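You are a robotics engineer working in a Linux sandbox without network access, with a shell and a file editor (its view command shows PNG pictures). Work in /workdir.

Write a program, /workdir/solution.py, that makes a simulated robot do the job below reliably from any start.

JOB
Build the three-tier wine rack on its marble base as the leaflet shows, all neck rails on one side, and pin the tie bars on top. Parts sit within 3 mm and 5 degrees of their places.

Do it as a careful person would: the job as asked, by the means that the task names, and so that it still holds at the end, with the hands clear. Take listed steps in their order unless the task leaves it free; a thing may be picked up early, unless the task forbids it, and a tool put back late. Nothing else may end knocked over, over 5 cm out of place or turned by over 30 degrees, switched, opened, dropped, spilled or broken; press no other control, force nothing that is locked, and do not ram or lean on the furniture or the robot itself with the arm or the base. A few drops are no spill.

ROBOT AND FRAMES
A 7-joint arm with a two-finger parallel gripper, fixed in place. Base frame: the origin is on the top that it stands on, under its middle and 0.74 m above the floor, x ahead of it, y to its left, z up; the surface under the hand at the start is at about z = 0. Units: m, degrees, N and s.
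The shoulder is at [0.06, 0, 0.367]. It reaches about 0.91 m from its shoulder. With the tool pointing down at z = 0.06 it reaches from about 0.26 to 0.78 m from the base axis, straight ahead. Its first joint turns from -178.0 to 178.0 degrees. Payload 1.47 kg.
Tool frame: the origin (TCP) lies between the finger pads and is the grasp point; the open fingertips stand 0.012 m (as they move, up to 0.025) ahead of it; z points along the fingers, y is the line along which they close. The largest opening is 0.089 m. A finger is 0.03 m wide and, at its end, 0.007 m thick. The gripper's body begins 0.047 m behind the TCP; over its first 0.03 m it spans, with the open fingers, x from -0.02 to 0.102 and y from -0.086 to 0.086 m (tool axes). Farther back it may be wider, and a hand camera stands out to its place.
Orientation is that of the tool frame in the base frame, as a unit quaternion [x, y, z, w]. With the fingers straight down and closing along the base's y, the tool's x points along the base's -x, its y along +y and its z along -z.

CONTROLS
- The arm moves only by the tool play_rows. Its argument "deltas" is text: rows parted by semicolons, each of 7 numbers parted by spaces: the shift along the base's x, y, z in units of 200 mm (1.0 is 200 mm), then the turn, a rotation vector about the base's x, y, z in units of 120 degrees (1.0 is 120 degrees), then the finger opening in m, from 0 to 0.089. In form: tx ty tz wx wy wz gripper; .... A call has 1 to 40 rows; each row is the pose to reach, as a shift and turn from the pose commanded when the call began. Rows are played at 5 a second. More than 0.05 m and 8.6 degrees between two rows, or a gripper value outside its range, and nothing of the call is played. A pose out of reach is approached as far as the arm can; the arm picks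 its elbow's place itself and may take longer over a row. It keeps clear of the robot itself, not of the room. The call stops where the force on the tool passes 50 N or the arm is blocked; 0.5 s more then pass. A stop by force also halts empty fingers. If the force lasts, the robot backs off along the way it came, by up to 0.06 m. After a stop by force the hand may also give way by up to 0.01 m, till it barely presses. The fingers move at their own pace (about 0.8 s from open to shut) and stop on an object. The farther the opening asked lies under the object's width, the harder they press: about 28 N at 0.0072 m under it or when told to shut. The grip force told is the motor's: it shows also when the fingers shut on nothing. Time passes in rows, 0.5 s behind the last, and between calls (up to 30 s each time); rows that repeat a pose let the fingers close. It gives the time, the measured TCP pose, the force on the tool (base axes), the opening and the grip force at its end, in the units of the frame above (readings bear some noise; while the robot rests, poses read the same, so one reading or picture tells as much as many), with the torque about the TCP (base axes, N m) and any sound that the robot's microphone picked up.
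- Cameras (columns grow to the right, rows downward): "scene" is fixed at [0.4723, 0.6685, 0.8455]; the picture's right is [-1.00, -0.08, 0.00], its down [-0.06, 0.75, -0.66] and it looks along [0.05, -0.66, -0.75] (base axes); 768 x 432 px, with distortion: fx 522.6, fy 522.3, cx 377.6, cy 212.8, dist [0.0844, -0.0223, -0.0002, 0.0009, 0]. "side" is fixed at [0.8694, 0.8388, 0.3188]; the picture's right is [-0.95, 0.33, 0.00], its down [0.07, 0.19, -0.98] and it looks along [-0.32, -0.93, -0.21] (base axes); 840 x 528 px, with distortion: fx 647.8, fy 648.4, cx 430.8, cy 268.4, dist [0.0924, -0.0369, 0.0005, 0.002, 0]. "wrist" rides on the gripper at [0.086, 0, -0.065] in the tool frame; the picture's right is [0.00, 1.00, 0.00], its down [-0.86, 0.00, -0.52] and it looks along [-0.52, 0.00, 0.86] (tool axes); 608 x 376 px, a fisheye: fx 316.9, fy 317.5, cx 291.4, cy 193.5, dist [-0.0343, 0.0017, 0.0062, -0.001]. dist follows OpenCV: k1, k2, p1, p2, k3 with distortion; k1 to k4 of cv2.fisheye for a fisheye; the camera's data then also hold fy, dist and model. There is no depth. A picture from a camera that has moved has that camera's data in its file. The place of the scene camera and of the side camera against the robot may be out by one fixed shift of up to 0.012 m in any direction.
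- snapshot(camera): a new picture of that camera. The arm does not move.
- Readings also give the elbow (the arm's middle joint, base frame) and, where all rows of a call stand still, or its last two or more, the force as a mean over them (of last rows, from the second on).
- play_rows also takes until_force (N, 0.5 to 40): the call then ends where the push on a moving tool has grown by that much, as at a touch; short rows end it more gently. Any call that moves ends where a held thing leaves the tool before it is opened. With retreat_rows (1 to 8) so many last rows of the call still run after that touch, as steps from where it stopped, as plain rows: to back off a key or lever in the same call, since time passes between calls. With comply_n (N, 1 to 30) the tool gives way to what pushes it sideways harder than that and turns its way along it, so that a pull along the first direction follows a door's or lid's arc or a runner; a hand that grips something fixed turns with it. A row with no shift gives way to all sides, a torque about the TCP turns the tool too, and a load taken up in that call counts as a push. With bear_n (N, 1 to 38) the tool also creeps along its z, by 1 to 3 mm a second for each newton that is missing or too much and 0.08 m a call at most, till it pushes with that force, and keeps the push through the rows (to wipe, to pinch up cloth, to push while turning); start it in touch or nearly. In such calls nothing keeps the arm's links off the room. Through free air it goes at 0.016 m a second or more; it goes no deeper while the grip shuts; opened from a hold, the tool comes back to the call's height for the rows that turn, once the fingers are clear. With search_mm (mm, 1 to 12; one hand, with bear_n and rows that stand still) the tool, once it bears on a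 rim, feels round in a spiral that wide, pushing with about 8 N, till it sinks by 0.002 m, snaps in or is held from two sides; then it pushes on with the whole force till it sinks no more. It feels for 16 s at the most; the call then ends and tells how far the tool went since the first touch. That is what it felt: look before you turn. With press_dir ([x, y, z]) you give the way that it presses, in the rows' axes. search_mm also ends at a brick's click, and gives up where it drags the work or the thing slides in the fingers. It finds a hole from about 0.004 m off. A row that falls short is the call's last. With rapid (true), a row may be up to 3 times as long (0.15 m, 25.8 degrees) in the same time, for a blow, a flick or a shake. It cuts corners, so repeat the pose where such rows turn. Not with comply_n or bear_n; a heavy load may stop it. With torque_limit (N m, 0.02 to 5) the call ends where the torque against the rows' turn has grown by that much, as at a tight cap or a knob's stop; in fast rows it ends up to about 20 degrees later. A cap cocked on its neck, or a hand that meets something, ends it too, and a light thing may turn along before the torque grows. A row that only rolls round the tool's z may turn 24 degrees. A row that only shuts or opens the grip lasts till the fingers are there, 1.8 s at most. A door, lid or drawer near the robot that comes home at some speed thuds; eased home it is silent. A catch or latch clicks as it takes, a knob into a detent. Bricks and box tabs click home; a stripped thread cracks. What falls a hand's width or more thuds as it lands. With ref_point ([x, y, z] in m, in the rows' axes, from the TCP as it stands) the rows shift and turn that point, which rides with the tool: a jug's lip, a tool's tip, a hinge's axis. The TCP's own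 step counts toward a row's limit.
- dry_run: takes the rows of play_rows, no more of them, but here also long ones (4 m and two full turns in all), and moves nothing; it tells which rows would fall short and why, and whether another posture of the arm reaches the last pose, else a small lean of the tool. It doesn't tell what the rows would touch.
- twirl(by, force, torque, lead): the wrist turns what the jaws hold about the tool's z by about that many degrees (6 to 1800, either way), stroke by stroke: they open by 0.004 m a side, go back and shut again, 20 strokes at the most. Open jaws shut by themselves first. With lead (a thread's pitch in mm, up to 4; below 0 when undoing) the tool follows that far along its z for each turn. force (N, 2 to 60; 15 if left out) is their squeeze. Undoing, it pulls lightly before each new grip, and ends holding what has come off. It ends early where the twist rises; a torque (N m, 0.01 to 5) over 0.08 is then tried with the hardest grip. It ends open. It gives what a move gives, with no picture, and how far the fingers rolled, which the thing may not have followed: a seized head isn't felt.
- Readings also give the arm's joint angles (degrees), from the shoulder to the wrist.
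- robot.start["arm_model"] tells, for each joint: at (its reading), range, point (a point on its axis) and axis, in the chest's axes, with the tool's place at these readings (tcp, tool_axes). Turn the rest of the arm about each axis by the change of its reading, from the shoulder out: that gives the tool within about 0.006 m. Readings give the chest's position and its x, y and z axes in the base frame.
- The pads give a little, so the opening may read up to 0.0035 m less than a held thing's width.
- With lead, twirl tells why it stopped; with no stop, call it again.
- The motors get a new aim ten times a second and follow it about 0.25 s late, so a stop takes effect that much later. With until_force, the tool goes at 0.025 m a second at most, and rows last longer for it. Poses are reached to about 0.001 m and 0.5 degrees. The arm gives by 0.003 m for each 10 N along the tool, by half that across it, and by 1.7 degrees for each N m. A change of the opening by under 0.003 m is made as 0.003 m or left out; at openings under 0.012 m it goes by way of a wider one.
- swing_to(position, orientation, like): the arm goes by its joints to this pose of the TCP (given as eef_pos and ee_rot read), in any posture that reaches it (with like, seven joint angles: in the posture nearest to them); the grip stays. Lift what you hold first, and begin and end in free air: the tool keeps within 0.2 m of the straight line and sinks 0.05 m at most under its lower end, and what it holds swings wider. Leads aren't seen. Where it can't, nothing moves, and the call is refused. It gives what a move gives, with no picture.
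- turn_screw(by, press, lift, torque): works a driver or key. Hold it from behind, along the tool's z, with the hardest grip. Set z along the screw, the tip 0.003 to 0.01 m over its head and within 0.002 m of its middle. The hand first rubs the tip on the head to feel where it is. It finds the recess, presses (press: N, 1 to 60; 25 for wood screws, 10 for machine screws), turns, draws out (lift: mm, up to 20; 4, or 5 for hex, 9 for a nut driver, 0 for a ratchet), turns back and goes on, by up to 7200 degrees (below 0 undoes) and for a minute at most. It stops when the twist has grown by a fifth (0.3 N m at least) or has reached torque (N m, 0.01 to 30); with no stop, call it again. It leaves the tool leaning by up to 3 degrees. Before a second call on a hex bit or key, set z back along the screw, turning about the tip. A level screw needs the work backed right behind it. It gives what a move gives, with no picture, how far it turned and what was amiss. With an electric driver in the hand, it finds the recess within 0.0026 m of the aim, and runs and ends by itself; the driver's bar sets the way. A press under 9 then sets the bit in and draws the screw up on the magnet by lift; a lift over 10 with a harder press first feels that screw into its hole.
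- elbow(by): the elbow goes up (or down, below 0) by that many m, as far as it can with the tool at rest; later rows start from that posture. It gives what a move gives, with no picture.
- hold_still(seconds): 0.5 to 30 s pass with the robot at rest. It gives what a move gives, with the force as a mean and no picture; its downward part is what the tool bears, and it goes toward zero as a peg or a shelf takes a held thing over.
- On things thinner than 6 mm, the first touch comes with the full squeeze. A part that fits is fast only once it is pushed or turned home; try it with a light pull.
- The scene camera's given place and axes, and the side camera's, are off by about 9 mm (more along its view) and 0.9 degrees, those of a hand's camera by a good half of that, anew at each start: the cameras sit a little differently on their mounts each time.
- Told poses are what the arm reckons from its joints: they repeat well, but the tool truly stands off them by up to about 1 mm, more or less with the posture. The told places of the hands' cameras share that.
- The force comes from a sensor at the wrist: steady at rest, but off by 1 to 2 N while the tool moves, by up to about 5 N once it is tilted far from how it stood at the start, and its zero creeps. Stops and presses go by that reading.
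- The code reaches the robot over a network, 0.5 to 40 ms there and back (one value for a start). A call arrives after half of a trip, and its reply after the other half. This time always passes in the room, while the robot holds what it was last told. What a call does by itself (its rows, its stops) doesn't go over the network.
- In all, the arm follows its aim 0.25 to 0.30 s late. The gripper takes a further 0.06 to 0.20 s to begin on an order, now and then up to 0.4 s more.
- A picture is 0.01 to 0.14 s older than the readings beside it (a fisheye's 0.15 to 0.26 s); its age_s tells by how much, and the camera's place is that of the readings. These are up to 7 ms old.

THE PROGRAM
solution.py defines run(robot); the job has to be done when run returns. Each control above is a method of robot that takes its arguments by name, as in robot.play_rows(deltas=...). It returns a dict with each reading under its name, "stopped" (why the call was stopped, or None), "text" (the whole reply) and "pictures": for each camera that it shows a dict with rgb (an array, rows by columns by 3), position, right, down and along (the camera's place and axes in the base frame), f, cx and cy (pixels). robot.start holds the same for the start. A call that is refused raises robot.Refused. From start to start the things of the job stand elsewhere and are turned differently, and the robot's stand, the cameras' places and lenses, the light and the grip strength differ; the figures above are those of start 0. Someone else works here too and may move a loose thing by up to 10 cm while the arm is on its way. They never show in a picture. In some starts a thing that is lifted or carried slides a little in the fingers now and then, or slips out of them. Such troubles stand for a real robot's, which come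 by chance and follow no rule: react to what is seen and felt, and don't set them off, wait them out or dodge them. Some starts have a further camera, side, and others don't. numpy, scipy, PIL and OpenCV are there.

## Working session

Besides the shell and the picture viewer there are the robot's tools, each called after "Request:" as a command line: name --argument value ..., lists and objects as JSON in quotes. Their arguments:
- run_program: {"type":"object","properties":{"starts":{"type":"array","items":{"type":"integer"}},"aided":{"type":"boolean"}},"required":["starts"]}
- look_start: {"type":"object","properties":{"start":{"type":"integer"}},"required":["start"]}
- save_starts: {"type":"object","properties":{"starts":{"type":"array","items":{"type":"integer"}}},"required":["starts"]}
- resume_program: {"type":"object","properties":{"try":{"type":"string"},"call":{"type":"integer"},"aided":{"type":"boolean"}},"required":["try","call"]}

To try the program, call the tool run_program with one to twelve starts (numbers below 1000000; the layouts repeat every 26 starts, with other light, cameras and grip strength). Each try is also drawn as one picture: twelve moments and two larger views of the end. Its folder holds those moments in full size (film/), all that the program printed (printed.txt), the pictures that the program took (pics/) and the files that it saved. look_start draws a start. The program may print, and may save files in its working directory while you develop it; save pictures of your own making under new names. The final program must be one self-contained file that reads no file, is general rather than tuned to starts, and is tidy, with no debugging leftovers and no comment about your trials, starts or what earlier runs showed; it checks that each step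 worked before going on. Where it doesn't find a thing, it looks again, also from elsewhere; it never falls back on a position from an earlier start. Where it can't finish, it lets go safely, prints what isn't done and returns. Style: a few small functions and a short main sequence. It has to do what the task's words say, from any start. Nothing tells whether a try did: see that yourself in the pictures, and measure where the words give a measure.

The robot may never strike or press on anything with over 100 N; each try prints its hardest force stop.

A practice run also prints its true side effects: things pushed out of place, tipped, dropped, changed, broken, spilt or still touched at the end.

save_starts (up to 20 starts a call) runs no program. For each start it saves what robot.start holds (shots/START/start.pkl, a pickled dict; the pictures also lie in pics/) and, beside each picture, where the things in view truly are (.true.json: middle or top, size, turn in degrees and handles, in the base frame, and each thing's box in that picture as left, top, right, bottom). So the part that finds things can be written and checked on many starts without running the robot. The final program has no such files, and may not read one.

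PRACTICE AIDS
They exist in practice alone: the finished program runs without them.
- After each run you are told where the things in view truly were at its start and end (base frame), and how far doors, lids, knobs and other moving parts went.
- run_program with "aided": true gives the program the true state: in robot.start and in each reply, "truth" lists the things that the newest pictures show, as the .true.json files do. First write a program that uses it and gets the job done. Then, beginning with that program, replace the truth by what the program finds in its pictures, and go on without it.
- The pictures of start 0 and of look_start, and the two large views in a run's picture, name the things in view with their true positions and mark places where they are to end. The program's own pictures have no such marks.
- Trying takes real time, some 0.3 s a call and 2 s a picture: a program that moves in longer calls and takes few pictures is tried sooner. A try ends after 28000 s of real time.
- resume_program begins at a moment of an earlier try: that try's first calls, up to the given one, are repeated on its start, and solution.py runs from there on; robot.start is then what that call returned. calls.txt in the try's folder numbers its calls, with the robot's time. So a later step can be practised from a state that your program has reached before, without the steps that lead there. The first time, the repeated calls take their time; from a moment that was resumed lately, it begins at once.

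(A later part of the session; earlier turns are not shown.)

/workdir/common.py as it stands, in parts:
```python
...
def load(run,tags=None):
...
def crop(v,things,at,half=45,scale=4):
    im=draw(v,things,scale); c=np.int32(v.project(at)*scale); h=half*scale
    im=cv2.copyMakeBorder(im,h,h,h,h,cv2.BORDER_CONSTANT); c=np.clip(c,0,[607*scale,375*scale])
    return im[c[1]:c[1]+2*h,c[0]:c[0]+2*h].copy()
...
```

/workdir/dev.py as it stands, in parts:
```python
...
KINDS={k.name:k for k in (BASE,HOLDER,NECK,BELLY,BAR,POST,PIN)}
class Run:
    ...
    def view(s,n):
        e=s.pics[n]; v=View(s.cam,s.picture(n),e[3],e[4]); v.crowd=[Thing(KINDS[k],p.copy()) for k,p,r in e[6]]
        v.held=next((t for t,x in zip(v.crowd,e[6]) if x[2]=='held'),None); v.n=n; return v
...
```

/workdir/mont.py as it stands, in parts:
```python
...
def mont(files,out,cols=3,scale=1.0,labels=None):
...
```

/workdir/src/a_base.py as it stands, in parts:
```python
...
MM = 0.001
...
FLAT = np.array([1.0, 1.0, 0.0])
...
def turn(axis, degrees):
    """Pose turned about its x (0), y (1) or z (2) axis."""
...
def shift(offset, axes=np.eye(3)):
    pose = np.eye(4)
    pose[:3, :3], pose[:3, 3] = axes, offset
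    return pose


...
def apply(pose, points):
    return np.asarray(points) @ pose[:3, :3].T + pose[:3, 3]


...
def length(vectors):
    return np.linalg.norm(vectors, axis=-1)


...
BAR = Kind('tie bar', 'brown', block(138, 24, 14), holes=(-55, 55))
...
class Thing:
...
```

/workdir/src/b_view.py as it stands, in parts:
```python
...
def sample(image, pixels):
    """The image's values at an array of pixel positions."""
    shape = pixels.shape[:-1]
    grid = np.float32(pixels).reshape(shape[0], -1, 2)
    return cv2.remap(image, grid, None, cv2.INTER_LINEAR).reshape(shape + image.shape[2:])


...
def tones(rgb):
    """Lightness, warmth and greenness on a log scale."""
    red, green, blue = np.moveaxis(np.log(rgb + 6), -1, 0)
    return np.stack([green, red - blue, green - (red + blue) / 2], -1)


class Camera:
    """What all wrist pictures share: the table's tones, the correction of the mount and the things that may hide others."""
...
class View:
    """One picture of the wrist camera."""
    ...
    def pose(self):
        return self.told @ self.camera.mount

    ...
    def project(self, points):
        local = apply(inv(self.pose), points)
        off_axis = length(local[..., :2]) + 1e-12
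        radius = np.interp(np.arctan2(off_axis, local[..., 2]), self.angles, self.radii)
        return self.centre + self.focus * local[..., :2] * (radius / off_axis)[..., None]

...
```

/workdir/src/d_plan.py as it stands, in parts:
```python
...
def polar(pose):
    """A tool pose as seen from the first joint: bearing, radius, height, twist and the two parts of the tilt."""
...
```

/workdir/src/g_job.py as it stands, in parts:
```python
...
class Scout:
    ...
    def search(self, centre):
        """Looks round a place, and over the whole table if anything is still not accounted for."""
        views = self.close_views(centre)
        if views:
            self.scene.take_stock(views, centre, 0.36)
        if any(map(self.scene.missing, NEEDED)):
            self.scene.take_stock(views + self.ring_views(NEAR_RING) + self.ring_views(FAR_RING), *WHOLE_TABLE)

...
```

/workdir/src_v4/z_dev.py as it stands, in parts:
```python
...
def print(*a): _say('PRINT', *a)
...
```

View /workdir/v/a.png

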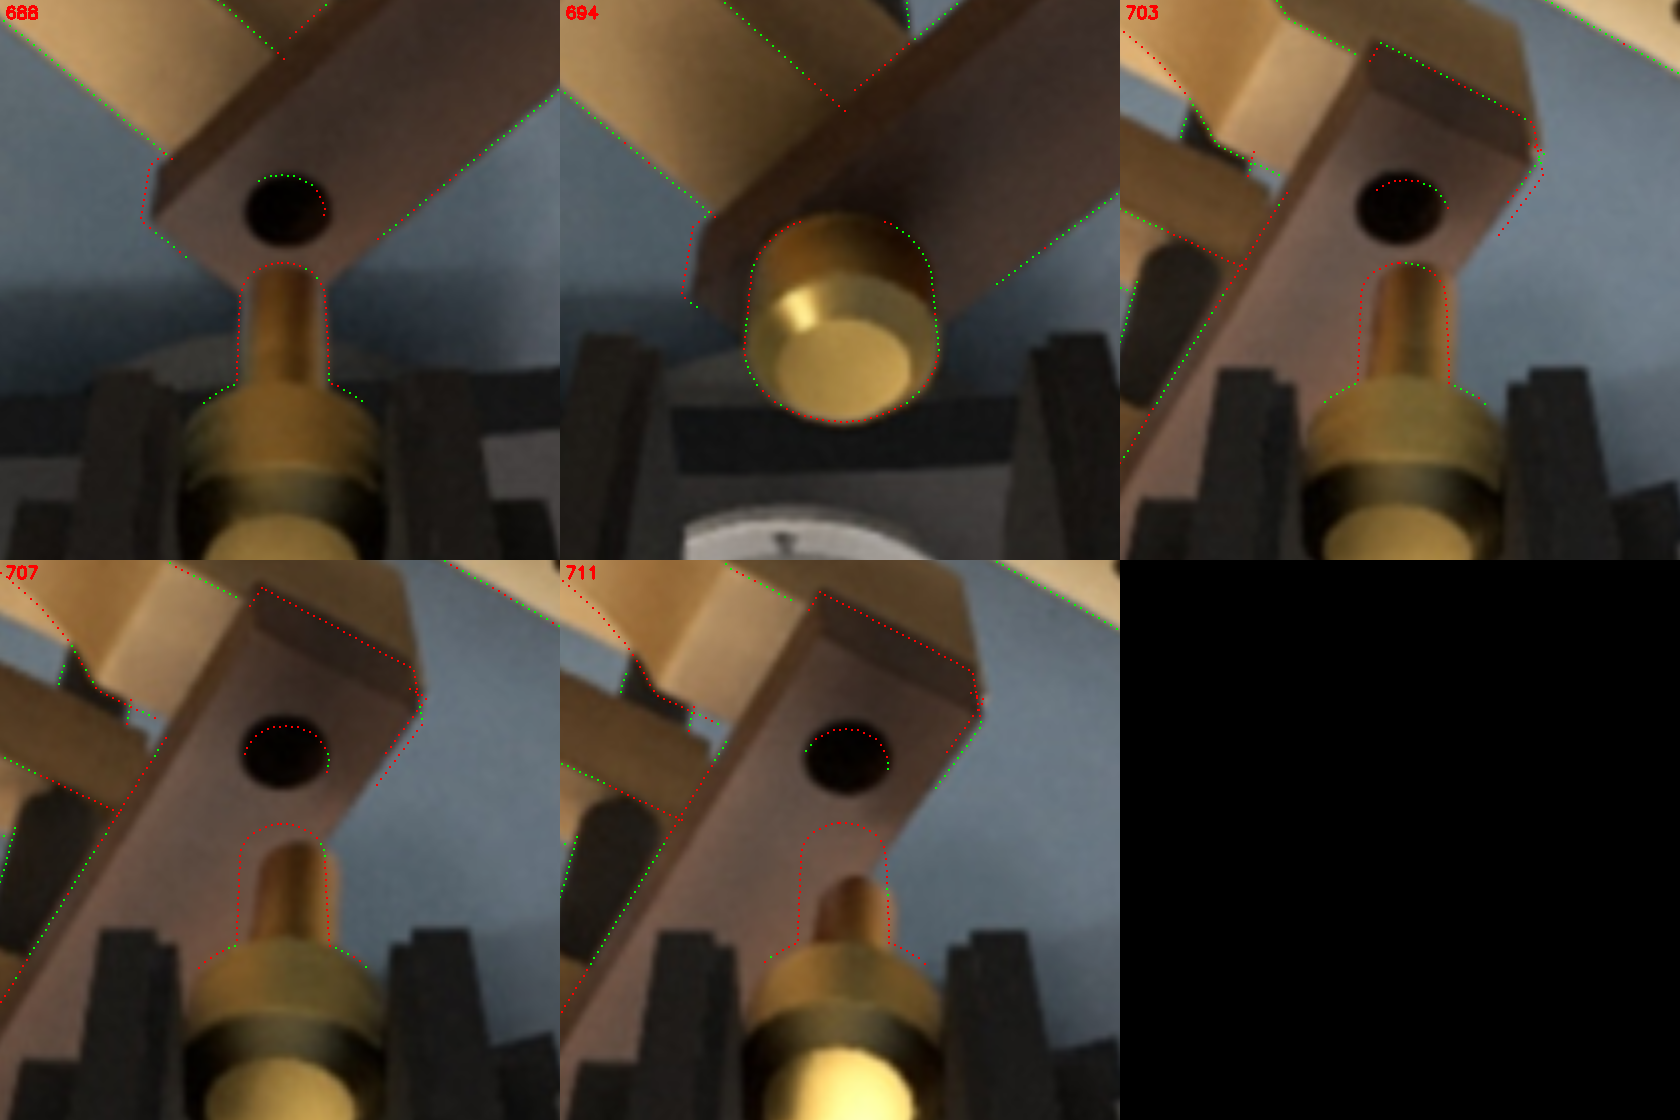

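```bash
cd /workdir && cat > t31.py <<'E'
import glob,re
from collections import Counter
C=Counter()
for f in sorted(glob.glob('runs/0[12]*_start*/trace.txt')):
    cur=None; 
    for l in open(f):
        m=re.search(r'INSTALL (\d+) (\w+)',l)
        if m: cur=m.group(2); idx=m.group(1)
        if 'PARK' in l or 'FREE' in l: cur=None
        if cur and 'play_rows 15' in l:
            m=re.search(r'stopped in row (\d+)',l)
            row=int(m.group(1)) if m else 0
            C[cur,'miss' if 0<row<17 else 'ok']+=1
            if (0<row<17 or 'thud' in l) : print(f[5:17],idx,cur,l[:150].strip())
print(C)
E
python3 t31.py | cut -c1-190
```

```text
010_start209 16 pin 371  675.5    play_rows 15 stopped in row 9: the force on   (509.7 -363.4 323.1) F [-0.3, 0.4, 0.6] T [-0.05, -0.08, 0.02] g 0.0208
010_start209 16 pin 375  680.8    play_rows 15 stopped in row 10: the force o   (512.2 -361.5 323.2) F [0.1, 0.3, 0.4] T [-0.03, -0.07, 0.01] g 0.0208
010_start209 16 pin 379  686.0    play_rows 15 stopped in row 10: the force o   (511.7 -367.2 322.9) F [-0.4, 0.7, 1.2] T [-0.06, -0.02, 0.02] g 0.0208
010_start209 16 pin 384  692.5    play_rows 15 stopped in row 10: the force o   (511.4 -364.2 322.9) F [-0.3, 0.1, 0.5] T [0.02, -0.08, 0.02] g 0.0208
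010_start209 16 pin 388  697.9    play_rows 15 stopped in row 10: the force o   (511.4 -364.1 323.0) F [-0.2, 0.5, 0.8] T [-0.05, -0.04, 0.01] g 0.0208
010_start209 16 pin 396  710.5    play_rows 15 stopped in row 10: the force o   (509.5 -364.1 322.9) F [0.0, 0.6, 0.5] T [-0.06, -0.05, 0.02] g 0.0208
010_start209 16 pin 400  715.7    play_rows 15 stopped in row 10: the force o   (512.6 -361.8 322.3) F [-0.6, 0.3, -1.0] T [-0.03, -0.1, 0.01] g 0.0208
010_start209 16 pin 421  752.2    play_rows 15 stopped in row 10: the force o   (510.0 -364.8 322.8) F [-0.2, 0.2, 0.6] T [-0.05, -0.05, 0.01] g 0.0208
010_start209 16 pin 425  757.4    play_rows 15 stopped in row 10: the force o   (511.4 -363.2 322.5) F [-0.3, 0.3, -1.2] T [-0.04, -0.05, 0.0] g 0.0208
010_start209 16 pin 446  793.7    play_rows 15 stopped in row 10: the force o   (510.3 -366.0 322.7) F [-0.1, 0.8, 0.4] T [-0.12, -0.1, 0.02] g 0.0208
010_start209 16 pin 450  799.0    play_rows 15 stopped in row 10: the force o   (512.3 -363.2 322.5) F [-0.3, 0.6, 0.9] T [-0.05, -0.02, 0.01] g 0.0208
010_start209 16 pin 471  836.0    play_rows 15 stopped in row 11: the force o   (510.1 -367.9 322.6) F [-0.7, 0.5, 0.6] T [-0.02, -0.03, 0.01] g 0.0208
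010_start209 16 pin 475  841.2    play_rows 15 stopped in row 10: the force o   (511.9 -364.1 322.0) F [-0.2, -0.1, -0.2] T [0.01, -0.03, 0.01] g 0.0208
010_start209 16 pin 496  877.5    play_rows 15 stopped in row 10: the force o   (509.3 -367.2 322.7) F [-1.1, 0.4, 1.1] T [-0.02, -0.05, 0.01] g 0.0208
010_start209 16 pin 500  882.8    play_rows 15 stopped in row 10: the force o   (511.9 -364.7 322.7) F [-0.5, 0.4, 0.4] T [-0.01, -0.02, 0.01] g 0.0208
010_start209 16 pin 504  888.2    play_rows 15 stopped in row 11: the force o   (511.0 -370.0 321.6) F [-0.8, 0.5, -0.6] T [-0.07, -0.12, 0.0] g 0.0208
010_start209 16 pin 509  894.9    play_rows 15 stopped in row 10: the force o   (511.6 -367.4 321.9) F [-0.5, 0.2, -0.9] T [-0.02, -0.07, 0.0] g 0.0208
010_start209 16 pin 521  914.8    play_rows 15 stopped in row 10: the force o   (510.4 -368.5 322.3) F [-1.2, 0.6, 0.8] T [-0.04, -0.1, 0.01] g 0.0208
010_start209 16 pin 525  920.1    play_rows 15 stopped in row 10: the force o   (512.5 -364.6 321.5) F [-0.4, 0.4, -0.8] T [-0.06, -0.04, 0.0] g 0.0208
011_start212 9 post 356  686.2    play_rows 15 stopped in row 14: the force o   (614.4 146.4 231.4) F [-0.8, -0.1, -0.1] T [0.0, -0.14, -0.01] g 0.0216
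011_start212 9 post 360  692.3    play_rows 15 stopped in row 14: the force o   (617.0 148.9 231.0) F [-0.8, -0.2, 0.0] T [0.0, -0.13, 0.0] g 0.0216
011_start212 9 post 364  698.4    play_rows 15 stopped in row 14: the force o   (616.8 143.7 231.2) F [-0.5, -0.1, 0.1] T [0.0, -0.09, -0.02] g 0.0216
011_start212 9 post 369  705.9    play_rows 15 stopped in row 15: the force o   (617.7 146.7 230.9) F [-0.5, 0.0, 0.1] T [-0.02, -0.11, -0.01] g 0.0216
011_start212 9 post 373  712.0    play_rows 15 stopped in row 15: the force o   (617.3 147.5 231.2) F [-0.6, -0.2, -0.1] T [0.01, -0.11, -0.01] g 0.0216
011_start212 9 post 377  718.3    play_rows 15 stopped in row 16: the force o   (620.5 147.0 229.6) F [-0.4, -0.2, 0.8] T [0.0, -0.11, 0.0] g 0.0216
011_start212 10 post 404  765.9    play_rows 15 stopped in row 15: the force o   (411.4 253.9 228.7) F [-0.4, 0.0, 2.3] T [-0.02, -0.15, -0.01] g 0.022
011_start212 10 post 408  772.3    play_rows 15 stopped in row 16: the force o   (412.7 253.2 228.7) F [-0.3, 0.0, 2.2] T [-0.01, -0.14, -0.02] g 0.022
011_start212 10 post 412  778.7    play_rows 15 stopped in row 16: the force o   (414.8 253.7 228.7) F [-0.2, 0.0, 2.3] T [-0.01, -0.12, -0.01] g 0.022
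011_start212 10 post 416  784.9    play_rows 15 stopped in row 15: the force o   (409.1 254.1 229.0) F [-0.2, -0.3, 2.3] T [-0.01, -0.12, -0.01] g 0.022
011_start212 10 post 420  791.2    play_rows 15 stopped in row 15: the force o   (412.1 256.9 229.1) F [-0.2, -0.1, 2.4] T [0.01, -0.12, 0.0] g 0.022
011_start212 10 post 424  797.5    play_rows 15 stopped in row 15: the force o   (412.1 251.3 228.6) F [-0.5, -0.1, 1.8] T [-0.01, -0.11, -0.01] g 0.022
011_start212 10 post 429  805.2    play_rows 15 stopped in row 16: the force o   (412.4 254.6 228.8) F [-0.3, -0.2, 2.1] T [0.02, -0.1, -0.01] g 0.022
011_start212 10 post 433  811.5    play_rows 15 stopped in row 16: the force o   (412.1 254.3 228.8) F [-0.3, -0.1, 1.8] T [-0.03, -0.12, -0.01] g 0.022
011_start212 10 post 437  817.8    play_rows 15 stopped in row 16: the force o   (414.2 254.4 228.7) F [-0.4, -0.1, 1.9] T [-0.01, -0.11, -0.01] g 0.022
011_start212 10 post 441  824.1    play_rows 15 stopped in row 16: the force o   (409.0 254.3 229.1) F [-0.6, -0.1, 1.9] T [-0.01, -0.11, -0.01] g 0.022
011_start212 10 post 445  830.4    play_rows 15 stopped in row 16: the force o   (412.0 256.7 229.2) F [-0.3, -0.2, 1.9] T [-0.01, -0.13, 0.0] g 0.022
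011_start212 10 post 449  836.7    play_rows 15 stopped in row 15: the force o   (412.2 251.1 228.6) F [-0.5, -0.1, 1.4] T [-0.01, -0.09, -0.01] g 0.022
011_start212 10 post 454  844.4    play_rows 15 stopped in row 16: the force o   (411.5 253.5 228.8) F [-0.4, -0.2, 1.5] T [0.01, -0.1, -0.01] g 0.022
011_start212 10 post 458  850.6    play_rows 15 stopped in row 15: the force o   (411.7 253.9 229.1) F [-0.5, -0.1, 1.4] T [0.01, -0.09, -0.01] g 0.022
011_start212 10 post 462  856.9    play_rows 15 stopped in row 15: the force o   (415.2 254.0 228.8) F [-0.4, -0.2, 1.5] T [-0.01, -0.11, -0.01] g 0.022
011_start212 10 post 466  862.9    play_rows 15 stopped in row 14: the force o   (409.2 254.1 230.4) F [-0.3, -0.4, 1.6] T [-0.03, -0.1, -0.01] g 0.022
011_start213 1 belly 74  135.7    play_rows 15 stopped in row 16: the force o   (438.1 -251.1 71.8) F [-1.2, 1.4, -0.8] T [0.1, -0.02, 0.02] g 0.0221
013_start225 1 belly 69  138.5    play_rows 15 stopped in row 14: the force o   (507.0 -87.1 86.3) F [-0.4, 1.2, 0.0] T [-0.11, 0.03, 0.05] g 0.0221
015_start230 18 pin 435  951.1    play_rows 15 stopped in row 9: the force on   (410.8 271.6 335.1) F [-0.4, -1.0, 0.3] T [0.16, -0.04, 0.02] g 0.0204
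015_start230 18 pin 439  956.3    play_rows 15 stopped in row 9: the force on   (410.0 271.4 334.7) F [0.4, -0.5, 0.0] T [0.17, 0.02, 0.01] g 0.0204
015_start230 18 pin 443  961.5    play_rows 15 stopped in row 10: the force o   (413.1 271.4 334.0) F [-0.2, -1.7, 0.0] T [0.16, 0.01, 0.0] g 0.0204
015_start230 19 pin 472 1026.5    play_rows 15 stopped in row 10: the force o   (519.8 271.6 335.1) F [0.0, -0.8, 0.0] T [0.2, 0.01, 0.0] g 0.0209
015_start230 19 pin 476 1031.8    play_rows 15 stopped in row 10: the force o   (520.3 271.8 334.7) F [-0.1, -1.1, 0.4] T [0.12, 0.04, 0.01] g 0.0209
015_start230 19 pin 480 1037.2    play_rows 15 stopped in row 10: the force o   (522.7 271.3 334.9) F [-0.3, -0.8, 0.4] T [0.18, 0.01, 0.01] g 0.0209
015_start230 19 pin 484 1042.5    play_rows 15 stopped in row 10: the force o   (517.8 271.7 334.9) F [-0.3, -1.3, 0.1] T [0.22, -0.01, 0.01] g 0.0209
015_start230 19 pin 488 1047.7    play_rows 15 stopped in row 10: the force o   (520.7 273.9 336.6) F [-0.6, -1.9, 2.4] T [0.2, 0.06, 0.01] g 0.0209
015_start230 19 pin 492 1052.8    play_rows 15 stopped in row 10: the force o   (520.0 268.9 334.9) F [-0.3, -1.3, 0.0] T [0.24, -0.01, 0.01] g 0.0209
015_start230 19 pin 527 1131.8    play_rows 15 stopped in row 8: the force on   (520.3 272.1 337.8) F [0.1, -1.2, -0.2] T [0.23, 0.04, 0.02] g 0.0204
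015_start230 19 pin 531 1136.7    play_rows 15 stopped in row 9: the force on   (520.7 271.2 337.7) F [0.4, -0.9, 0.0] T [0.16, 0.08, 0.01] g 0.0204
015_start230 19 pin 535 1141.6    play_rows 15 stopped in row 9: the force on   (524.8 272.0 337.7) F [0.0, -1.6, 0.1] T [0.16, 0.07, 0.01] g 0.0204
015_start236 0 neck 72  137.9    play_rows 15 stopped in row 15: the force o   (362.8 -363.2 71.0) F [-0.4, 0.9, 0.2] T [0.01, 0.05, -0.05] g 0.022
015_start236 0 neck 76  144.2    play_rows 15 stopped in row 15: the force o   (362.7 -363.4 70.9) F [-0.1, 0.7, -0.1] T [0.03, 0.06, 0.01] g 0.022
015_start236 0 neck 80  150.3    play_rows 15 stopped in row 14: the force o   (365.1 -363.5 72.8) F [-0.5, 0.2, -0.2] T [0.07, 0.08, -0.07] g 0.022
015_start236 0 neck 84  156.5    play_rows 15 stopped in row 15: the force o   (360.7 -362.9 70.2) F [2.2, 1.1, -0.4] T [0.01, -0.04, -0.07] g 0.022
016_start261 16 pin 434  980.4    play_rows 15 stopped in row 9: the force on   (509.3 -362.4 335.0) F [0.1, 0.1, 1.2] T [0.02, 0.0, 0.0] g 0.0204
016_start261 16 pin 438  985.5    play_rows 15 stopped in row 9: the force on   (509.8 -362.2 335.3) F [-0.6, 0.0, 1.1] T [0.05, 0.02, 0.0] g 0.0204
016_start261 16 pin 442  990.9    play_rows 15 stopped in row 11: the force o   (512.6 -363.0 335.4) F [-0.2, -0.2, 1.0] T [0.04, 0.02, 0.0] g 0.0204
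016_start261 16 pin 446  996.2    play_rows 15 stopped in row 10: the force o   (507.4 -363.3 335.2) F [0.5, -0.5, 0.7] T [0.03, -0.06, 0.01] g 0.0204
016_start263 1 belly 79  151.4    play_rows 15 stopped in row 13: the force o   (144.9 271.0 79.8) F [0.8, 0.3, -0.9] T [-0.02, 0.01, 0.0] g 0.0221
016_start265 1 belly 62  124.0    play_rows 15 stopped in row 15: the force o   (438.1 -250.0 72.3) F [1.6, 0.7, -1.6] T [-0.07, 0.23, -0.04] g 0.0221
019_start266 1 belly 110  233.8    play_rows 15 stopped in row 8: the force on   (475.7 -318.6 89.8) F [-0.6, 0.2, 1.8] T [-0.07, 0.12, -0.08] g 0.022
019_start266 1 belly 114  239.4    play_rows 15 stopped in row 10: the force o   (476.3 -316.5 88.6) F [0.2, -0.5, 0.5] T [-0.03, 0.1, -0.06] g 0.022
019_start266 1 belly 118  245.4    play_rows 15 stopped in row 10: the force o   (478.8 -316.4 86.5) F [0.0, -2.3, 0.2] T [-0.22, 0.08, -0.05] g 0.022
019_start266 1 belly 122  250.1    play_rows 15 stopped in row 5: the force on   (474.8 -312.2 91.2) F [0.2, -0.7, 0.3] T [0.06, 0.06, -0.04] g 0.022
019_start266 1 belly 126  254.1    play_rows 15 stopped in row 5: the force on   (477.1 -308.2 91.3) F [-0.5, 0.1, 2.7] T [0.17, 0.1, -0.02] g 0.022
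019_start266 1 belly 130  258.2    play_rows 15 stopped in row 6: the force on   (476.9 -314.9 91.1) F [-0.6, 0.2, 1.6] T [0.14, 0.08, 0.0] g 0.022
019_start279 0 neck 48  104.0    play_rows 15 stopped in row 15: the force o   (433.8 -395.9 69.5) F [0.0, 0.1, -1.2] T [-0.01, 0.0, 0.0] g 0.0219
022_start286 17 pin 705 1747.8    play_rows 15 stopped in row 8: the force on   (424.2 -109.9 337.3) F [0.8, -0.3, 1.2] T [0.04, 0.04, 0.0] g 0.0205
022_start286 17 pin 709 1752.4    play_rows 15 stopped in row 8: the force on   (424.2 -110.4 337.0) F [0.8, -0.5, 0.3] T [0.07, 0.05, -0.02] g 0.0205
022_start296 0 neck 45  100.0    play_rows 15 stopped in row 15: the force o   (445.1 -166.0 69.3) F [-0.2, 0.3, -0.9] T [0.06, 0.05, 0.02] g 0.022
022_start296 17 pin 518 1228.5    play_rows 15   thud, thud (584.8 -220.6 306.2) F [1.2, -1.0, 3.7] T [-0.01, 0.09, 0.0] g 0.0204
Counter({('post', 'ok'): 523, ('pin', 'ok'): 212, ('neck', 'ok'): 187, ('belly', 'ok'): 184, ('tie', 'ok'): 106, ('pin', 'miss'): 37, ('post', 'miss'): 22, ('belly', 'miss'): 10, ('neck', 'm
```

```bash
cd /workdir && cat > t32.py <<'E'
from dev import *
import re,os
# collect pin hover views
out=[]
for f in sorted(glob.glob('runs/0*_start*/trace.txt')):
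    name=f.split('/')[1]
    if int(name[:3])<13 or not os.path.exists(f[:-9]+'log.pkl'): continue
    try: r=Run(name)
    except Exception as e: print(name,e); continue
    ns=sorted(r.pics)
    for i,n in enumerate(ns):
        e=r.pics[n]
        held=[x for x in e[6] if x[2]=='held']
        if held and held[0][0]=='pin' and e[3][2,3]>0.3 and n+2 in r.calls and r.calls[n+2][3].get('until_force')==15:
            d=r.calls[n+2][4]; first=not any(x[2]=='held' for x in r.pics[ns[i-1]][6])
            out.append(dict(name=name,n=n,e=e,prev=r.pics[ns[i-1]],next=r.pics[ns[i+1]] if i+1<len(ns) else None,table=r.cam.table,pre=r.calls[n+1][4],end=d,first=first))
pickle.dump(out,open('pins.pkl','wb')); print(len(out))
E
python3 t32.py
cat > pins.py <<'E'
from dev import *
P=pickle.load(open('pins.pkl','rb'))
def pview(p,key='e'):
    e=p[key]; cam=Camera.__new__(Camera); cam.table=p['table']; cam.mount=e[5]
    pic=dict(e[2]); pic['rgb']=cv2.imdecode(np.frombuffer(pic['jpg'],np.uint8),1)[...,::-1]
    v=View(cam,pic,e[3],e[4]); v.crowd=[Thing(KINDS[k],q.copy()) for k,q,r in e[6]]
    v.held=next((t for t,x in zip(v.crowd,e[6]) if x[2]=='held'),None); cam.crowd=lambda t:[o for o in v.crowd if o is not t]; return v
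def miss(p): return p['end']['eef_pos'][2]>p['pre']['eef_pos'][2]-0.025
def tag(p): return p['name'][9:]+':'+str(p['n'])+('M' if miss(p) else '')
E
cat > t33.py <<'E'
from pins import *
F=[p for p in P if p['first']]
S=[p for p in F if miss(p) or 'heard' in p['end']]+[p for p in F if not miss(p)][::7]
S=S[:32]; ims=[]
for p in S:
    v=pview(p); ims.append(crop(v,[v.held]+[t for t in v.crowd if t.kind is BAR],v.held.pose[:3,3],36,3))
mont(ims,'v/a.png',8,labels=[tag(p) for p in S])
E
python3 t33.py
```

```text
187
```

View /workdir/v/a.png

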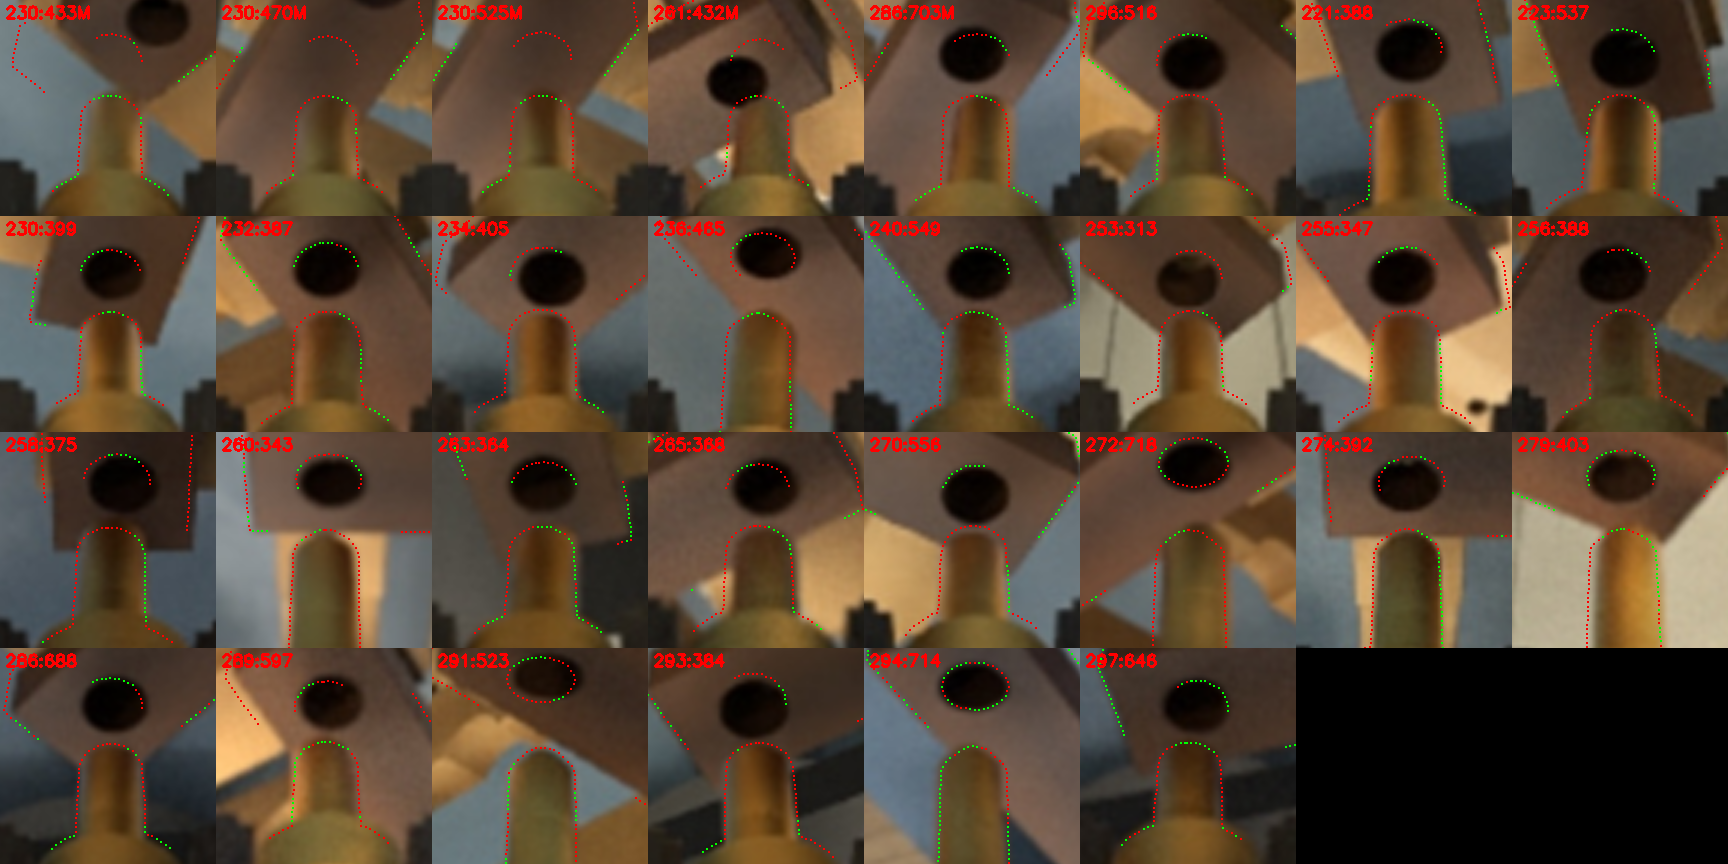

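```bash
cd /workdir && python3 - <<'E'
from dev import *
r=Run(296)
for n in (517,518,519,520): print(n,r.calls[n][3].get('deltas','')[:150],{k:v for k,v in r.calls[n][4].items() if k in('eef_pos','contact_force','heard','clock','stopped')})
d=r.calls[518][3]['deltas']; print(d.count(';')+1, d[-200:])
open('solution.py','w').write('''
import numpy as np
D=%r
def run(robot):
    rows=np.array([[float(x) for x in r.split()] for r in D.split(';')])
    prev=np.zeros(7)
    for a,b in [(0,4),(4,7),(7,9),(9,11),(11,13),(13,15),(15,17),(17,21)]:
        q=rows[a:b]-prev; prev=rows[b-1]*[1,1,1,1,1,1,0]
        r=robot.play_rows(deltas=';'.join(' '.join('%%.5f'%%x for x in w) for w in q),until_force=15)
        print(b,r['eef_pos'],r['contact_force'],r['torque'],r.get('heard'),r['stopped'])
        robot.snapshot(camera='wrist')
''' % d)
E
```

```text
517 -0.00019 -0.00161 -0.05350 0.00151 0.00261 -0.00037 0.00000;-0.00019 -0.00161 -0.05350 0.00151 0.00261 -0.00037 0.00000;-0.00019 -0.00161 -0.05350 0.0 {'stopped': None, 'clock': 1223.8, 'eef_pos': [0.5847, -0.2203, 0.3395], 'contact_force': [0.6, -0.1, 0.0]}
518 0.00000 0.00000 -0.01000 -0.00000 0.00000 -0.00000 0.00000;0.00000 0.00000 -0.02000 -0.00000 0.00000 -0.00000 0.00000;0.00000 0.00000 -0.03000 -0.0000 {'stopped': None, 'clock': 1228.5, 'eef_pos': [0.5848, -0.2206, 0.3062], 'contact_force': [1.2, -1.0, 3.7], 'heard': 'thud, thud'}
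519 0.00295 -0.00155 0.01350 0.00074 -0.00113 0.00037 0.00000;0.00295 -0.00155 0.01350 0.00074 -0.00113 0.00037 0.00000;0.00295 -0.00155 0.01350 0.00074 - {'stopped': None, 'clock': 1229.7, 'eef_pos': [0.5849, -0.2207, 0.3063], 'contact_force': [0.8, -0.7, 1.2]}
520 0.00000 0.00000 0.00000 0.00000 0.00000 0.00000 0.03300;0.00000 0.00000 0.00000 0.00000 0.00000 0.00000 0.03300;0.00000 0.00000 0.00000 0.00000 0.0000 {'stopped': None, 'clock': 1231.1, 'eef_pos': [0.5849, -0.2208, 0.3063], 'contact_force': [0.6, -0.2, 0.6]}
21 0.00000 -0.00000 0.00000;-0.00277 0.00116 -0.18000 -0.00000 0.00000 -0.00000 0.00000;-0.00277 0.00116 -0.18000 0.00000 0.00000 0.00000 0.00000;-0.00277 0.00116 -0.18000 0.00000 0.00000 0.00000 0.00000
```

Request:
resume_program --try "022_start296" --call 517

```text
start 296: the program ran to its end; ended at 1239 s after 16 calls; force stops 0; side effects: wr tie2 is still touched; wr pin3 is still touched; picture: runs/023_start296/film.png
truly, at the start (base frame, m): marble base middle [0.496, -0.146, 0.018], turned 112.0 degrees; neck rail middle [0.616, 0.114, 0.02], turned 30.0 degrees; belly rail middle [0.794, -0.211, 0.02], turned -171.0 degrees; rack post middle [0.35, -0.289, 0.053], turned -175.0 degrees; rack post middle [0.298, -0.293, 0.053], turned -175.0 degrees; rack post middle [0.246, -0.298, 0.053], turned -175.0 degrees; rack post middle [0.194, -0.302, 0.053], turned -175.0 degrees; neck rail middle [0.804, -0.037, 0.02], turned -163.0 degrees; belly rail middle [0.85, -0.242, 0.02], turned -170.0 degrees; rack post middle [0.354, -0.34, 0.053], turned -175.0 degrees; rack post middle [0.303, -0.345, 0.053], turned -175.0 degrees; rack post middle [0.251, -0.35, 0.053], turned -175.0 degrees; rack post middle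 [0.199, -0.354, 0.053], turned -175.0 degrees; neck rail middle [0.814, -0.125, 0.02], turned 174.0 degrees; belly rail middle [0.701, -0.329, 0.02], turned 16.0 degrees; tie bar middle [0.276, -0.077, 0.007], turned -171.0 degrees
truly, at the end (base frame, m): marble base middle [0.496, -0.146, 0.018], turned 112.0 degrees; neck rail middle [0.445, -0.167, 0.04], turned -68.0 degrees; belly rail middle [0.551, -0.127, 0.143], turned -69.0 degrees; rack post middle [0.586, -0.221, 0.091], turned -158.0 degrees; rack post middle [0.41, -0.072, 0.193], turned 120.0 degrees; rack post middle [0.486, -0.261, 0.193], turned -173.0 degrees; rack post middle [0.59, -0.222, 0.193], turned -128.0 degrees; neck rail middle [0.447, -0.167, 0.142], turned 112.0 degrees; belly rail middle [0.555, -0.129, 0.245], turned -69.0 degrees; rack post middle [0.484, -0.261, 0.091], turned -173.0 degrees; rack post middle [0.409, -0.073, 0.091], turned -143.0 degrees; rack post middle [0.516, -0.032, 0.196], turned 90.0 degrees; rack post middle [0.511, -0.031, 0.092], turned -113.0 degrees; neck rail middle [0.449, -0.167, 0.244], turned 112.0 degrees; belly rail middle [0.547, -0.126, 0.04], turned -68.0 degrees; tie bar middle [0.465, -0.054, 0.273], turned -160.0 degrees
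4 [0.586, -0.2207, 0.3053] [-0.3, 0.5, 9.6] [-0.05, 0.18, -0.01] None None
7 [0.5881, -0.221, 0.3048] [-0.7, 1.0, 16.1] [-0.05, 0.19, -0.01] None None
9 [0.5888, -0.221, 0.3045] [-0.5, 0.7, 20.7] [0.03, 0.13, -0.01] None None
11 [0.5894, -0.2223, 0.3034] [-0.9, 1.1, 24.1] [-0.04, 0.26, -0.01] None None
13 [0.5897, -0.2222, 0.3033] [-1.2, 0.8, 28.4] [-0.05, 0.3, -0.02] None None
15 [0.5905, -0.2229, 0.303] [-1.8, 0.8, 33.6] [-0.09, 0.37, -0.03] None None
17 [0.592, -0.2231, 0.3031] [-2.1, 0.7, 38.9] [-0.09, 0.52, -0.05] None None
21 [0.5923, -0.2233, 0.303] [-2.3, 0.7, 41.3] [-0.1, 0.54, -0.05] None None
```

Request:
resume_program --try "022_start296" --call 516

```text
start 296: the program ran to its end; ended at 1238 s after 16 calls; force stops 0; side effects: wr tie2 is still touched; wr pin3 is still touched; picture: runs/024_start296/film.png
truly, at the start (base frame, m): marble base middle [0.496, -0.146, 0.018], turned 112.0 degrees; neck rail middle [0.616, 0.114, 0.02], turned 30.0 degrees; belly rail middle [0.794, -0.211, 0.02], turned -171.0 degrees; rack post middle [0.35, -0.289, 0.053], turned -175.0 degrees; rack post middle [0.298, -0.293, 0.053], turned -175.0 degrees; rack post middle [0.246, -0.298, 0.053], turned -175.0 degrees; rack post middle [0.194, -0.302, 0.053], turned -175.0 degrees; neck rail middle [0.804, -0.037, 0.02], turned -163.0 degrees; belly rail middle [0.85, -0.242, 0.02], turned -170.0 degrees; rack post middle [0.354, -0.34, 0.053], turned -175.0 degrees; rack post middle [0.303, -0.345, 0.053], turned -175.0 degrees; rack post middle [0.251, -0.35, 0.053], turned -175.0 degrees; rack post middle [0.199, -0.354, 0.053], turned -175.0 degrees; neck rail middle [0.814, -0.125, 0.02], turned 174.0 degrees; belly rail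 middle [0.701, -0.329, 0.02], turned 16.0 degrees; tie bar middle [0.276, -0.077, 0.007], turned -171.0 degrees
truly, at the end (base frame, m): marble base middle [0.496, -0.146, 0.018], turned 112.0 degrees; neck rail middle [0.445, -0.167, 0.04], turned -68.0 degrees; belly rail middle [0.551, -0.127, 0.143], turned -69.0 degrees; rack post middle [0.586, -0.221, 0.091], turned -158.0 degrees; rack post middle [0.41, -0.072, 0.193], turned 120.0 degrees; rack post middle [0.485, -0.261, 0.193], turned -173.0 degrees; rack post middle [0.59, -0.222, 0.193], turned -128.0 degrees; neck rail middle [0.447, -0.167, 0.142], turned 112.0 degrees; belly rail middle [0.554, -0.128, 0.245], turned -69.0 degrees; rack post middle [0.484, -0.261, 0.091], turned -173.0 degrees; rack post middle [0.409, -0.073, 0.091], turned -143.0 degrees; rack post middle [0.515, -0.032, 0.195], turned 90.0 degrees; rack post middle [0.51, -0.031, 0.092], turned -113.0 degrees; neck rail middle [0.449, -0.167, 0.244], turned 112.0 degrees; belly rail middle [0.547, -0.126, 0.04], turned -68.0 degrees; tie bar middle [0.464, -0.053, 0.273], turned -160.0 degrees
4 [0.5858, -0.221, 0.305] [-0.3, 0.6, 12.5] [-0.04, 0.18, -0.01] None None
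7 [0.5877, -0.221, 0.3046] [-0.7, 0.8, 20.1] [0.02, 0.12, 0.0] None None
9 [0.5879, -0.2215, 0.3033] [-0.9, 0.8, 22.4] [0.01, 0.19, 0.0] None None
11 [0.5889, -0.2224, 0.3031] [-1.3, 1.1, 27.9] [-0.05, 0.29, -0.02] None None
13 [0.5896, -0.2226, 0.303] [-1.6, 0.8, 32.8] [-0.06, 0.38, -0.03] None None
15 [0.5907, -0.2226, 0.3028] [-2.1, 0.8, 38.1] [-0.08, 0.49, -0.04] None None
17 [0.5922, -0.2227, 0.3029] [-2.5, 0.9, 43.4] [-0.03, 0.58, -0.05] None None
21 [0.5915, -0.2227, 0.3029] [-2.4, 1.0, 45.4] [-0.01, 0.61, -0.05] None None
```

```bash
cd /workdir && grep -n '12[12][0-9]\.[0-9] s' runs/022_start296/calls.txt
```

```text
508:508 1211.7 s play_rows
509:509 1212.5 s play_rows
510:510 1214.1 s play_rows
511:511 1216.5 s play_rows
512:512 1221.7 s play_rows
513:513 1222.4 s play_rows
514:514 1222.5 s snapshot
515:515 1223.8 s play_rows
516:516 1228.5 s play_rows
517:517 1229.7 s play_rows
```

Request:
resume_program --try "022_start296" --call 515

```text
start 296: the program ran to its end; ended at 1233 s after 16 calls; force stops 0; side effects: wr pin3 is still touched; picture: runs/025_start296/film.png
truly, at the start (base frame, m): marble base middle [0.496, -0.146, 0.018], turned 112.0 degrees; neck rail middle [0.616, 0.114, 0.02], turned 30.0 degrees; belly rail middle [0.794, -0.211, 0.02], turned -171.0 degrees; rack post middle [0.35, -0.289, 0.053], turned -175.0 degrees; rack post middle [0.298, -0.293, 0.053], turned -175.0 degrees; rack post middle [0.246, -0.298, 0.053], turned -175.0 degrees; rack post middle [0.194, -0.302, 0.053], turned -175.0 degrees; neck rail middle [0.804, -0.037, 0.02], turned -163.0 degrees; belly rail middle [0.85, -0.242, 0.02], turned -170.0 degrees; rack post middle [0.354, -0.34, 0.053], turned -175.0 degrees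; rack post middle [0.303, -0.345, 0.053], turned -175.0 degrees; rack post middle [0.251, -0.35, 0.053], turned -175.0 degrees; rack post middle [0.199, -0.354, 0.053], turned -175.0 degrees; neck rail middle [0.814, -0.125, 0.02], turned 174.0 degrees; belly rail middle [0.701, -0.329, 0.02], turned 16.0 degrees; tie bar middle [0.276, -0.077, 0.007], turned -171.0 degrees
truly, at the end (base frame, m): marble base middle [0.496, -0.146, 0.018], turned 112.0 degrees; neck rail middle [0.445, -0.167, 0.04], turned -68.0 degrees; belly rail middle [0.547, -0.126, 0.142], turned -68.0 degrees; rack post middle [0.584, -0.221, 0.091], turned -158.0 degrees; rack post middle [0.407, -0.072, 0.193], turned 120.0 degrees; rack post middle [0.482, -0.262, 0.193], turned -173.0 degrees; rack post middle [0.585, -0.22, 0.193], turned -128.0 degrees; neck rail middle [0.445, -0.167, 0.142], turned 112.0 degrees; belly rail middle [0.547, -0.126, 0.244], turned -68.0 degrees; rack post middle [0.483, -0.261, 0.091], turned -173.0 degrees; rack post middle [0.408, -0.073, 0.091], turned -143.0 degrees; rack post middle [0.51, -0.031, 0.193], turned 90.0 degrees; rack post middle [0.509, -0.031, 0.091], turned -113.0 degrees; neck rail middle [0.444, -0.168, 0.244], turned 112.0 degrees; belly rail middle [0.547, -0.126, 0.04], turned -68.0 degrees; tie bar middle [0.457, -0.052, 0.271], turned -158.0 degrees
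4 [0.5848, -0.2205, 0.3317] [0.1, 0.2, 0.3] [-0.05, 0.07, -0.01] None None
7 [0.585, -0.2204, 0.3256] [0.3, -0.1, 0.2] [0.01, 0.08, 0.0] None None
9 [0.585, -0.2205, 0.3217] [0.8, -0.1, 0.0] [0.02, 0.13, 0.0] None None
11 [0.5849, -0.2205, 0.3177] [0.5, -0.1, 0.3] [0.0, 0.12, 0.0] None None
13 [0.5849, -0.2206, 0.3142] [0.7, 0.1, 0.1] [-0.01, 0.12, 0.0] None None
15 [0.585, -0.2205, 0.3097] [0.6, -0.1, -0.1] [0.02, 0.12, -0.01] None None
17 [0.5851, -0.2209, 0.3059] [0.5, -0.1, 0.6] [0.02, 0.11, 0.01] None None
21 [0.5847, -0.2207, 0.3058] [0.5, -0.8, 3.5] [-0.03, 0.09, 0.01] None None
```

```bash
cd /workdir && cat > t34.py <<'E'
from pins import *
def find_hole(view, place, cell=0.00025):
    axis = np.arange(-64, 65) * cell
    grid = place + np.stack(np.meshgrid(axis, axis, 0), -1)[:, :, 0]
    light = tones(sample(view.rgb, view.project(grid)))[..., 0]
    radius = length(grid - place)[32:-32, 32:-32]
    pattern = np.float32(radius > 0.0054)
    scores = cv2.matchTemplate(light, pattern, cv2.TM_CCOEFF_NORMED, mask=np.uint8(radius<0.0078))
    k=np.unravel_index(scores.argmax(), scores.shape)
    return grid[32:-32,32:-32][k], scores.max()
if __name__=='__main__':
  R=[]
  for p in P:
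    if not p['first']: continue
    v=pview(p); r=None
    B=v.crowd[0].pose; tip=v.held.pose[:3,3]
    ideal=min((apply(B,[x*MM,y*MM,0.278]) for x in(-102,102) for y in(-55,55)),key=lambda q:length(q-tip))
    hole,s=find_hole(v,ideal)
    g=apply(inv(v.tool),tip); T=lambda d:apply(shift(d['eef_pos'],Rotation.from_quat(d['ee_rot']).as_matrix()),g)
    ax=turn(2,polar(v.tool)[0])[:3,:2]; tx=v.tool[:3,:2]
    row=np.r_[s,(hole-ideal)@B[:3,:2]*1000,(T(p['pre'])-hole)*FLAT@ax*1000,(T(p['end'])-hole)*FLAT@ax*1000,(T(p['pre'])-hole)*FLAT@tx*1000,(T(p['pre'])-ideal)*FLAT@ax*1000,(hole-ideal)@tx*1000]
    if miss(p) or s<0.75 or length(row[3:5])>1.9: print(tag(p),np.round(row,2).tolist())
    if not miss(p): R.append(row)
  R=np.array(R); np.set_printoptions(precision=2,suppress=True,linewidth=150)
  print('score, hole-ideal(base), pre-hole(rad,tan), end-hole, pre-hole(tool), pre-ideal, hole-ideal(tool)');print(R.mean(0)); print(R.std(0)); print(R.min(0)); print(R.max(0))
E
python3 t34.py
```

```text
224:459 [0.91, -0.49, -2.56, 0.87, -1.89, 1.29, -1.75, 1.05, 1.79, -0.37, 0.41, -1.45, -2.16]
230:433M [0.36, -7.25, -0.72, 4.3, 5.7, 6.63, 5.47, 5.0, -5.1, 0.45, -0.49, -4.61, 5.64]
230:470M [0.44, 0.49, -1.5, -1.17, 0.42, -0.11, 0.21, -1.17, -0.42, 0.38, 0.09, 1.55, 0.32]
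230:525M [0.46, -6.22, 8.03, 10.03, 1.89, 12.47, 1.54, 10.02, -1.93, -0.04, 0.57, -10.06, 1.37]
231:396 [0.9, 1.63, 2.04, -1.85, -1.46, -1.83, -2.18, -2.06, 0.88, -0.29, 0.63, 1.96, -1.56]
236:433 [0.94, -2.29, 0.23, -1.53, 1.77, -1.43, 1.88, -1.59, -1.72, -0.13, -0.06, 1.46, 1.78]
252:339 [0.49, -1.69, 0.68, -1.63, 2.2, -2.07, 2.05, -2.42, -0.91, -0.62, 0.69, 1.58, 0.68]
261:432M [0.92, 1.29, -5.63, 3.55, -4.21, 4.97, -3.94, 3.5, 4.25, -0.45, -0.04, -3.95, -4.21]
263:379 [0.88, 1.55, 1.19, -1.97, 0.03, -1.72, -0.18, -1.91, 0.34, -0.12, -0.58, 1.91, 0.25]
286:703M [0.92, 1.29, -0.81, -1.46, -0.35, 0.52, -0.21, -1.45, 0.4, -0.1, 0.32, 1.34, -0.71]
289:597 [0.88, 1.63, 0.4, -2.13, 0.33, -0.45, 0.73, -2.1, -0.47, -0.88, -0.79, 1.17, 1.2]
293:401 [0.94, -2.23, 0.41, 1.63, 1.33, 1.79, 1.41, 1.66, -1.3, -0.21, 0.01, -1.86, 1.29]
295:927 [0.92, 0.13, -1.76, -0.11, -2.01, 0.0, -1.91, -0.2, 2.0, 0.14, -0.26, 0.33, -1.74]
296:531 [0.91, -1.2, 2.37, 1.41, 1.49, 1.61, 1.53, 1.5, -1.4, 0.1, -0.83, -1.44, 2.23]
score, hole-ideal(base), pre-hole(rad,tan), end-hole, pre-hole(tool), pre-ideal, hole-ideal(tool)
[ 0.91 -0.21  0.2   0.02  0.16  0.16  0.16  0.02 -0.15 -0.16 -0.18 -0.17  0.32]
[0.04 0.93 0.72 0.73 0.71 0.81 0.74 0.74 0.7  0.43 0.47 0.81 0.83]
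[ 0.49 -2.29 -2.56 -2.13 -2.01 -2.07 -2.18 -2.42 -1.72 -1.19 -1.41 -1.94 -2.16]
[0.94 1.9  2.37 1.69 2.2  2.46 2.05 1.69 2.   0.86 1.03 1.96 2.23]
```

```bash
cd /workdir && cat > t35.py <<'E'
from pins import *
S=[p for p in P if tag(p) in('252:339','289:597','296:531','224:459')]+[p for p in P if not p['first']]
ims=[]
for p in S[:24]:
    v=pview(p); ims.append(crop(v,[v.held]+[t for t in v.crowd if t.kind is BAR],v.held.pose[:3,3],48,3))
mont(ims,'v/a.png',6,labels=[tag(p) for p in S[:24]])
E
python3 t35.py; grep -h -B3 SLIDE runs/01[3-9]*/trace.txt runs/022*/trace.txt | grep -A1 'pin HELD' | grep SLIDE
```

```text
 385 1047.2  SLIDE (-9.3 0.4 2.6) 2.1 deg
 406 1074.4  SLIDE (5.8 -0.3 -1.6) 1.5 deg
1211 3249.9  SLIDE (-2.3 0.7 1.6) 0.7 deg
 485 1171.7  SLIDE (-2.9 0.2 3.0) 0.8 deg
```

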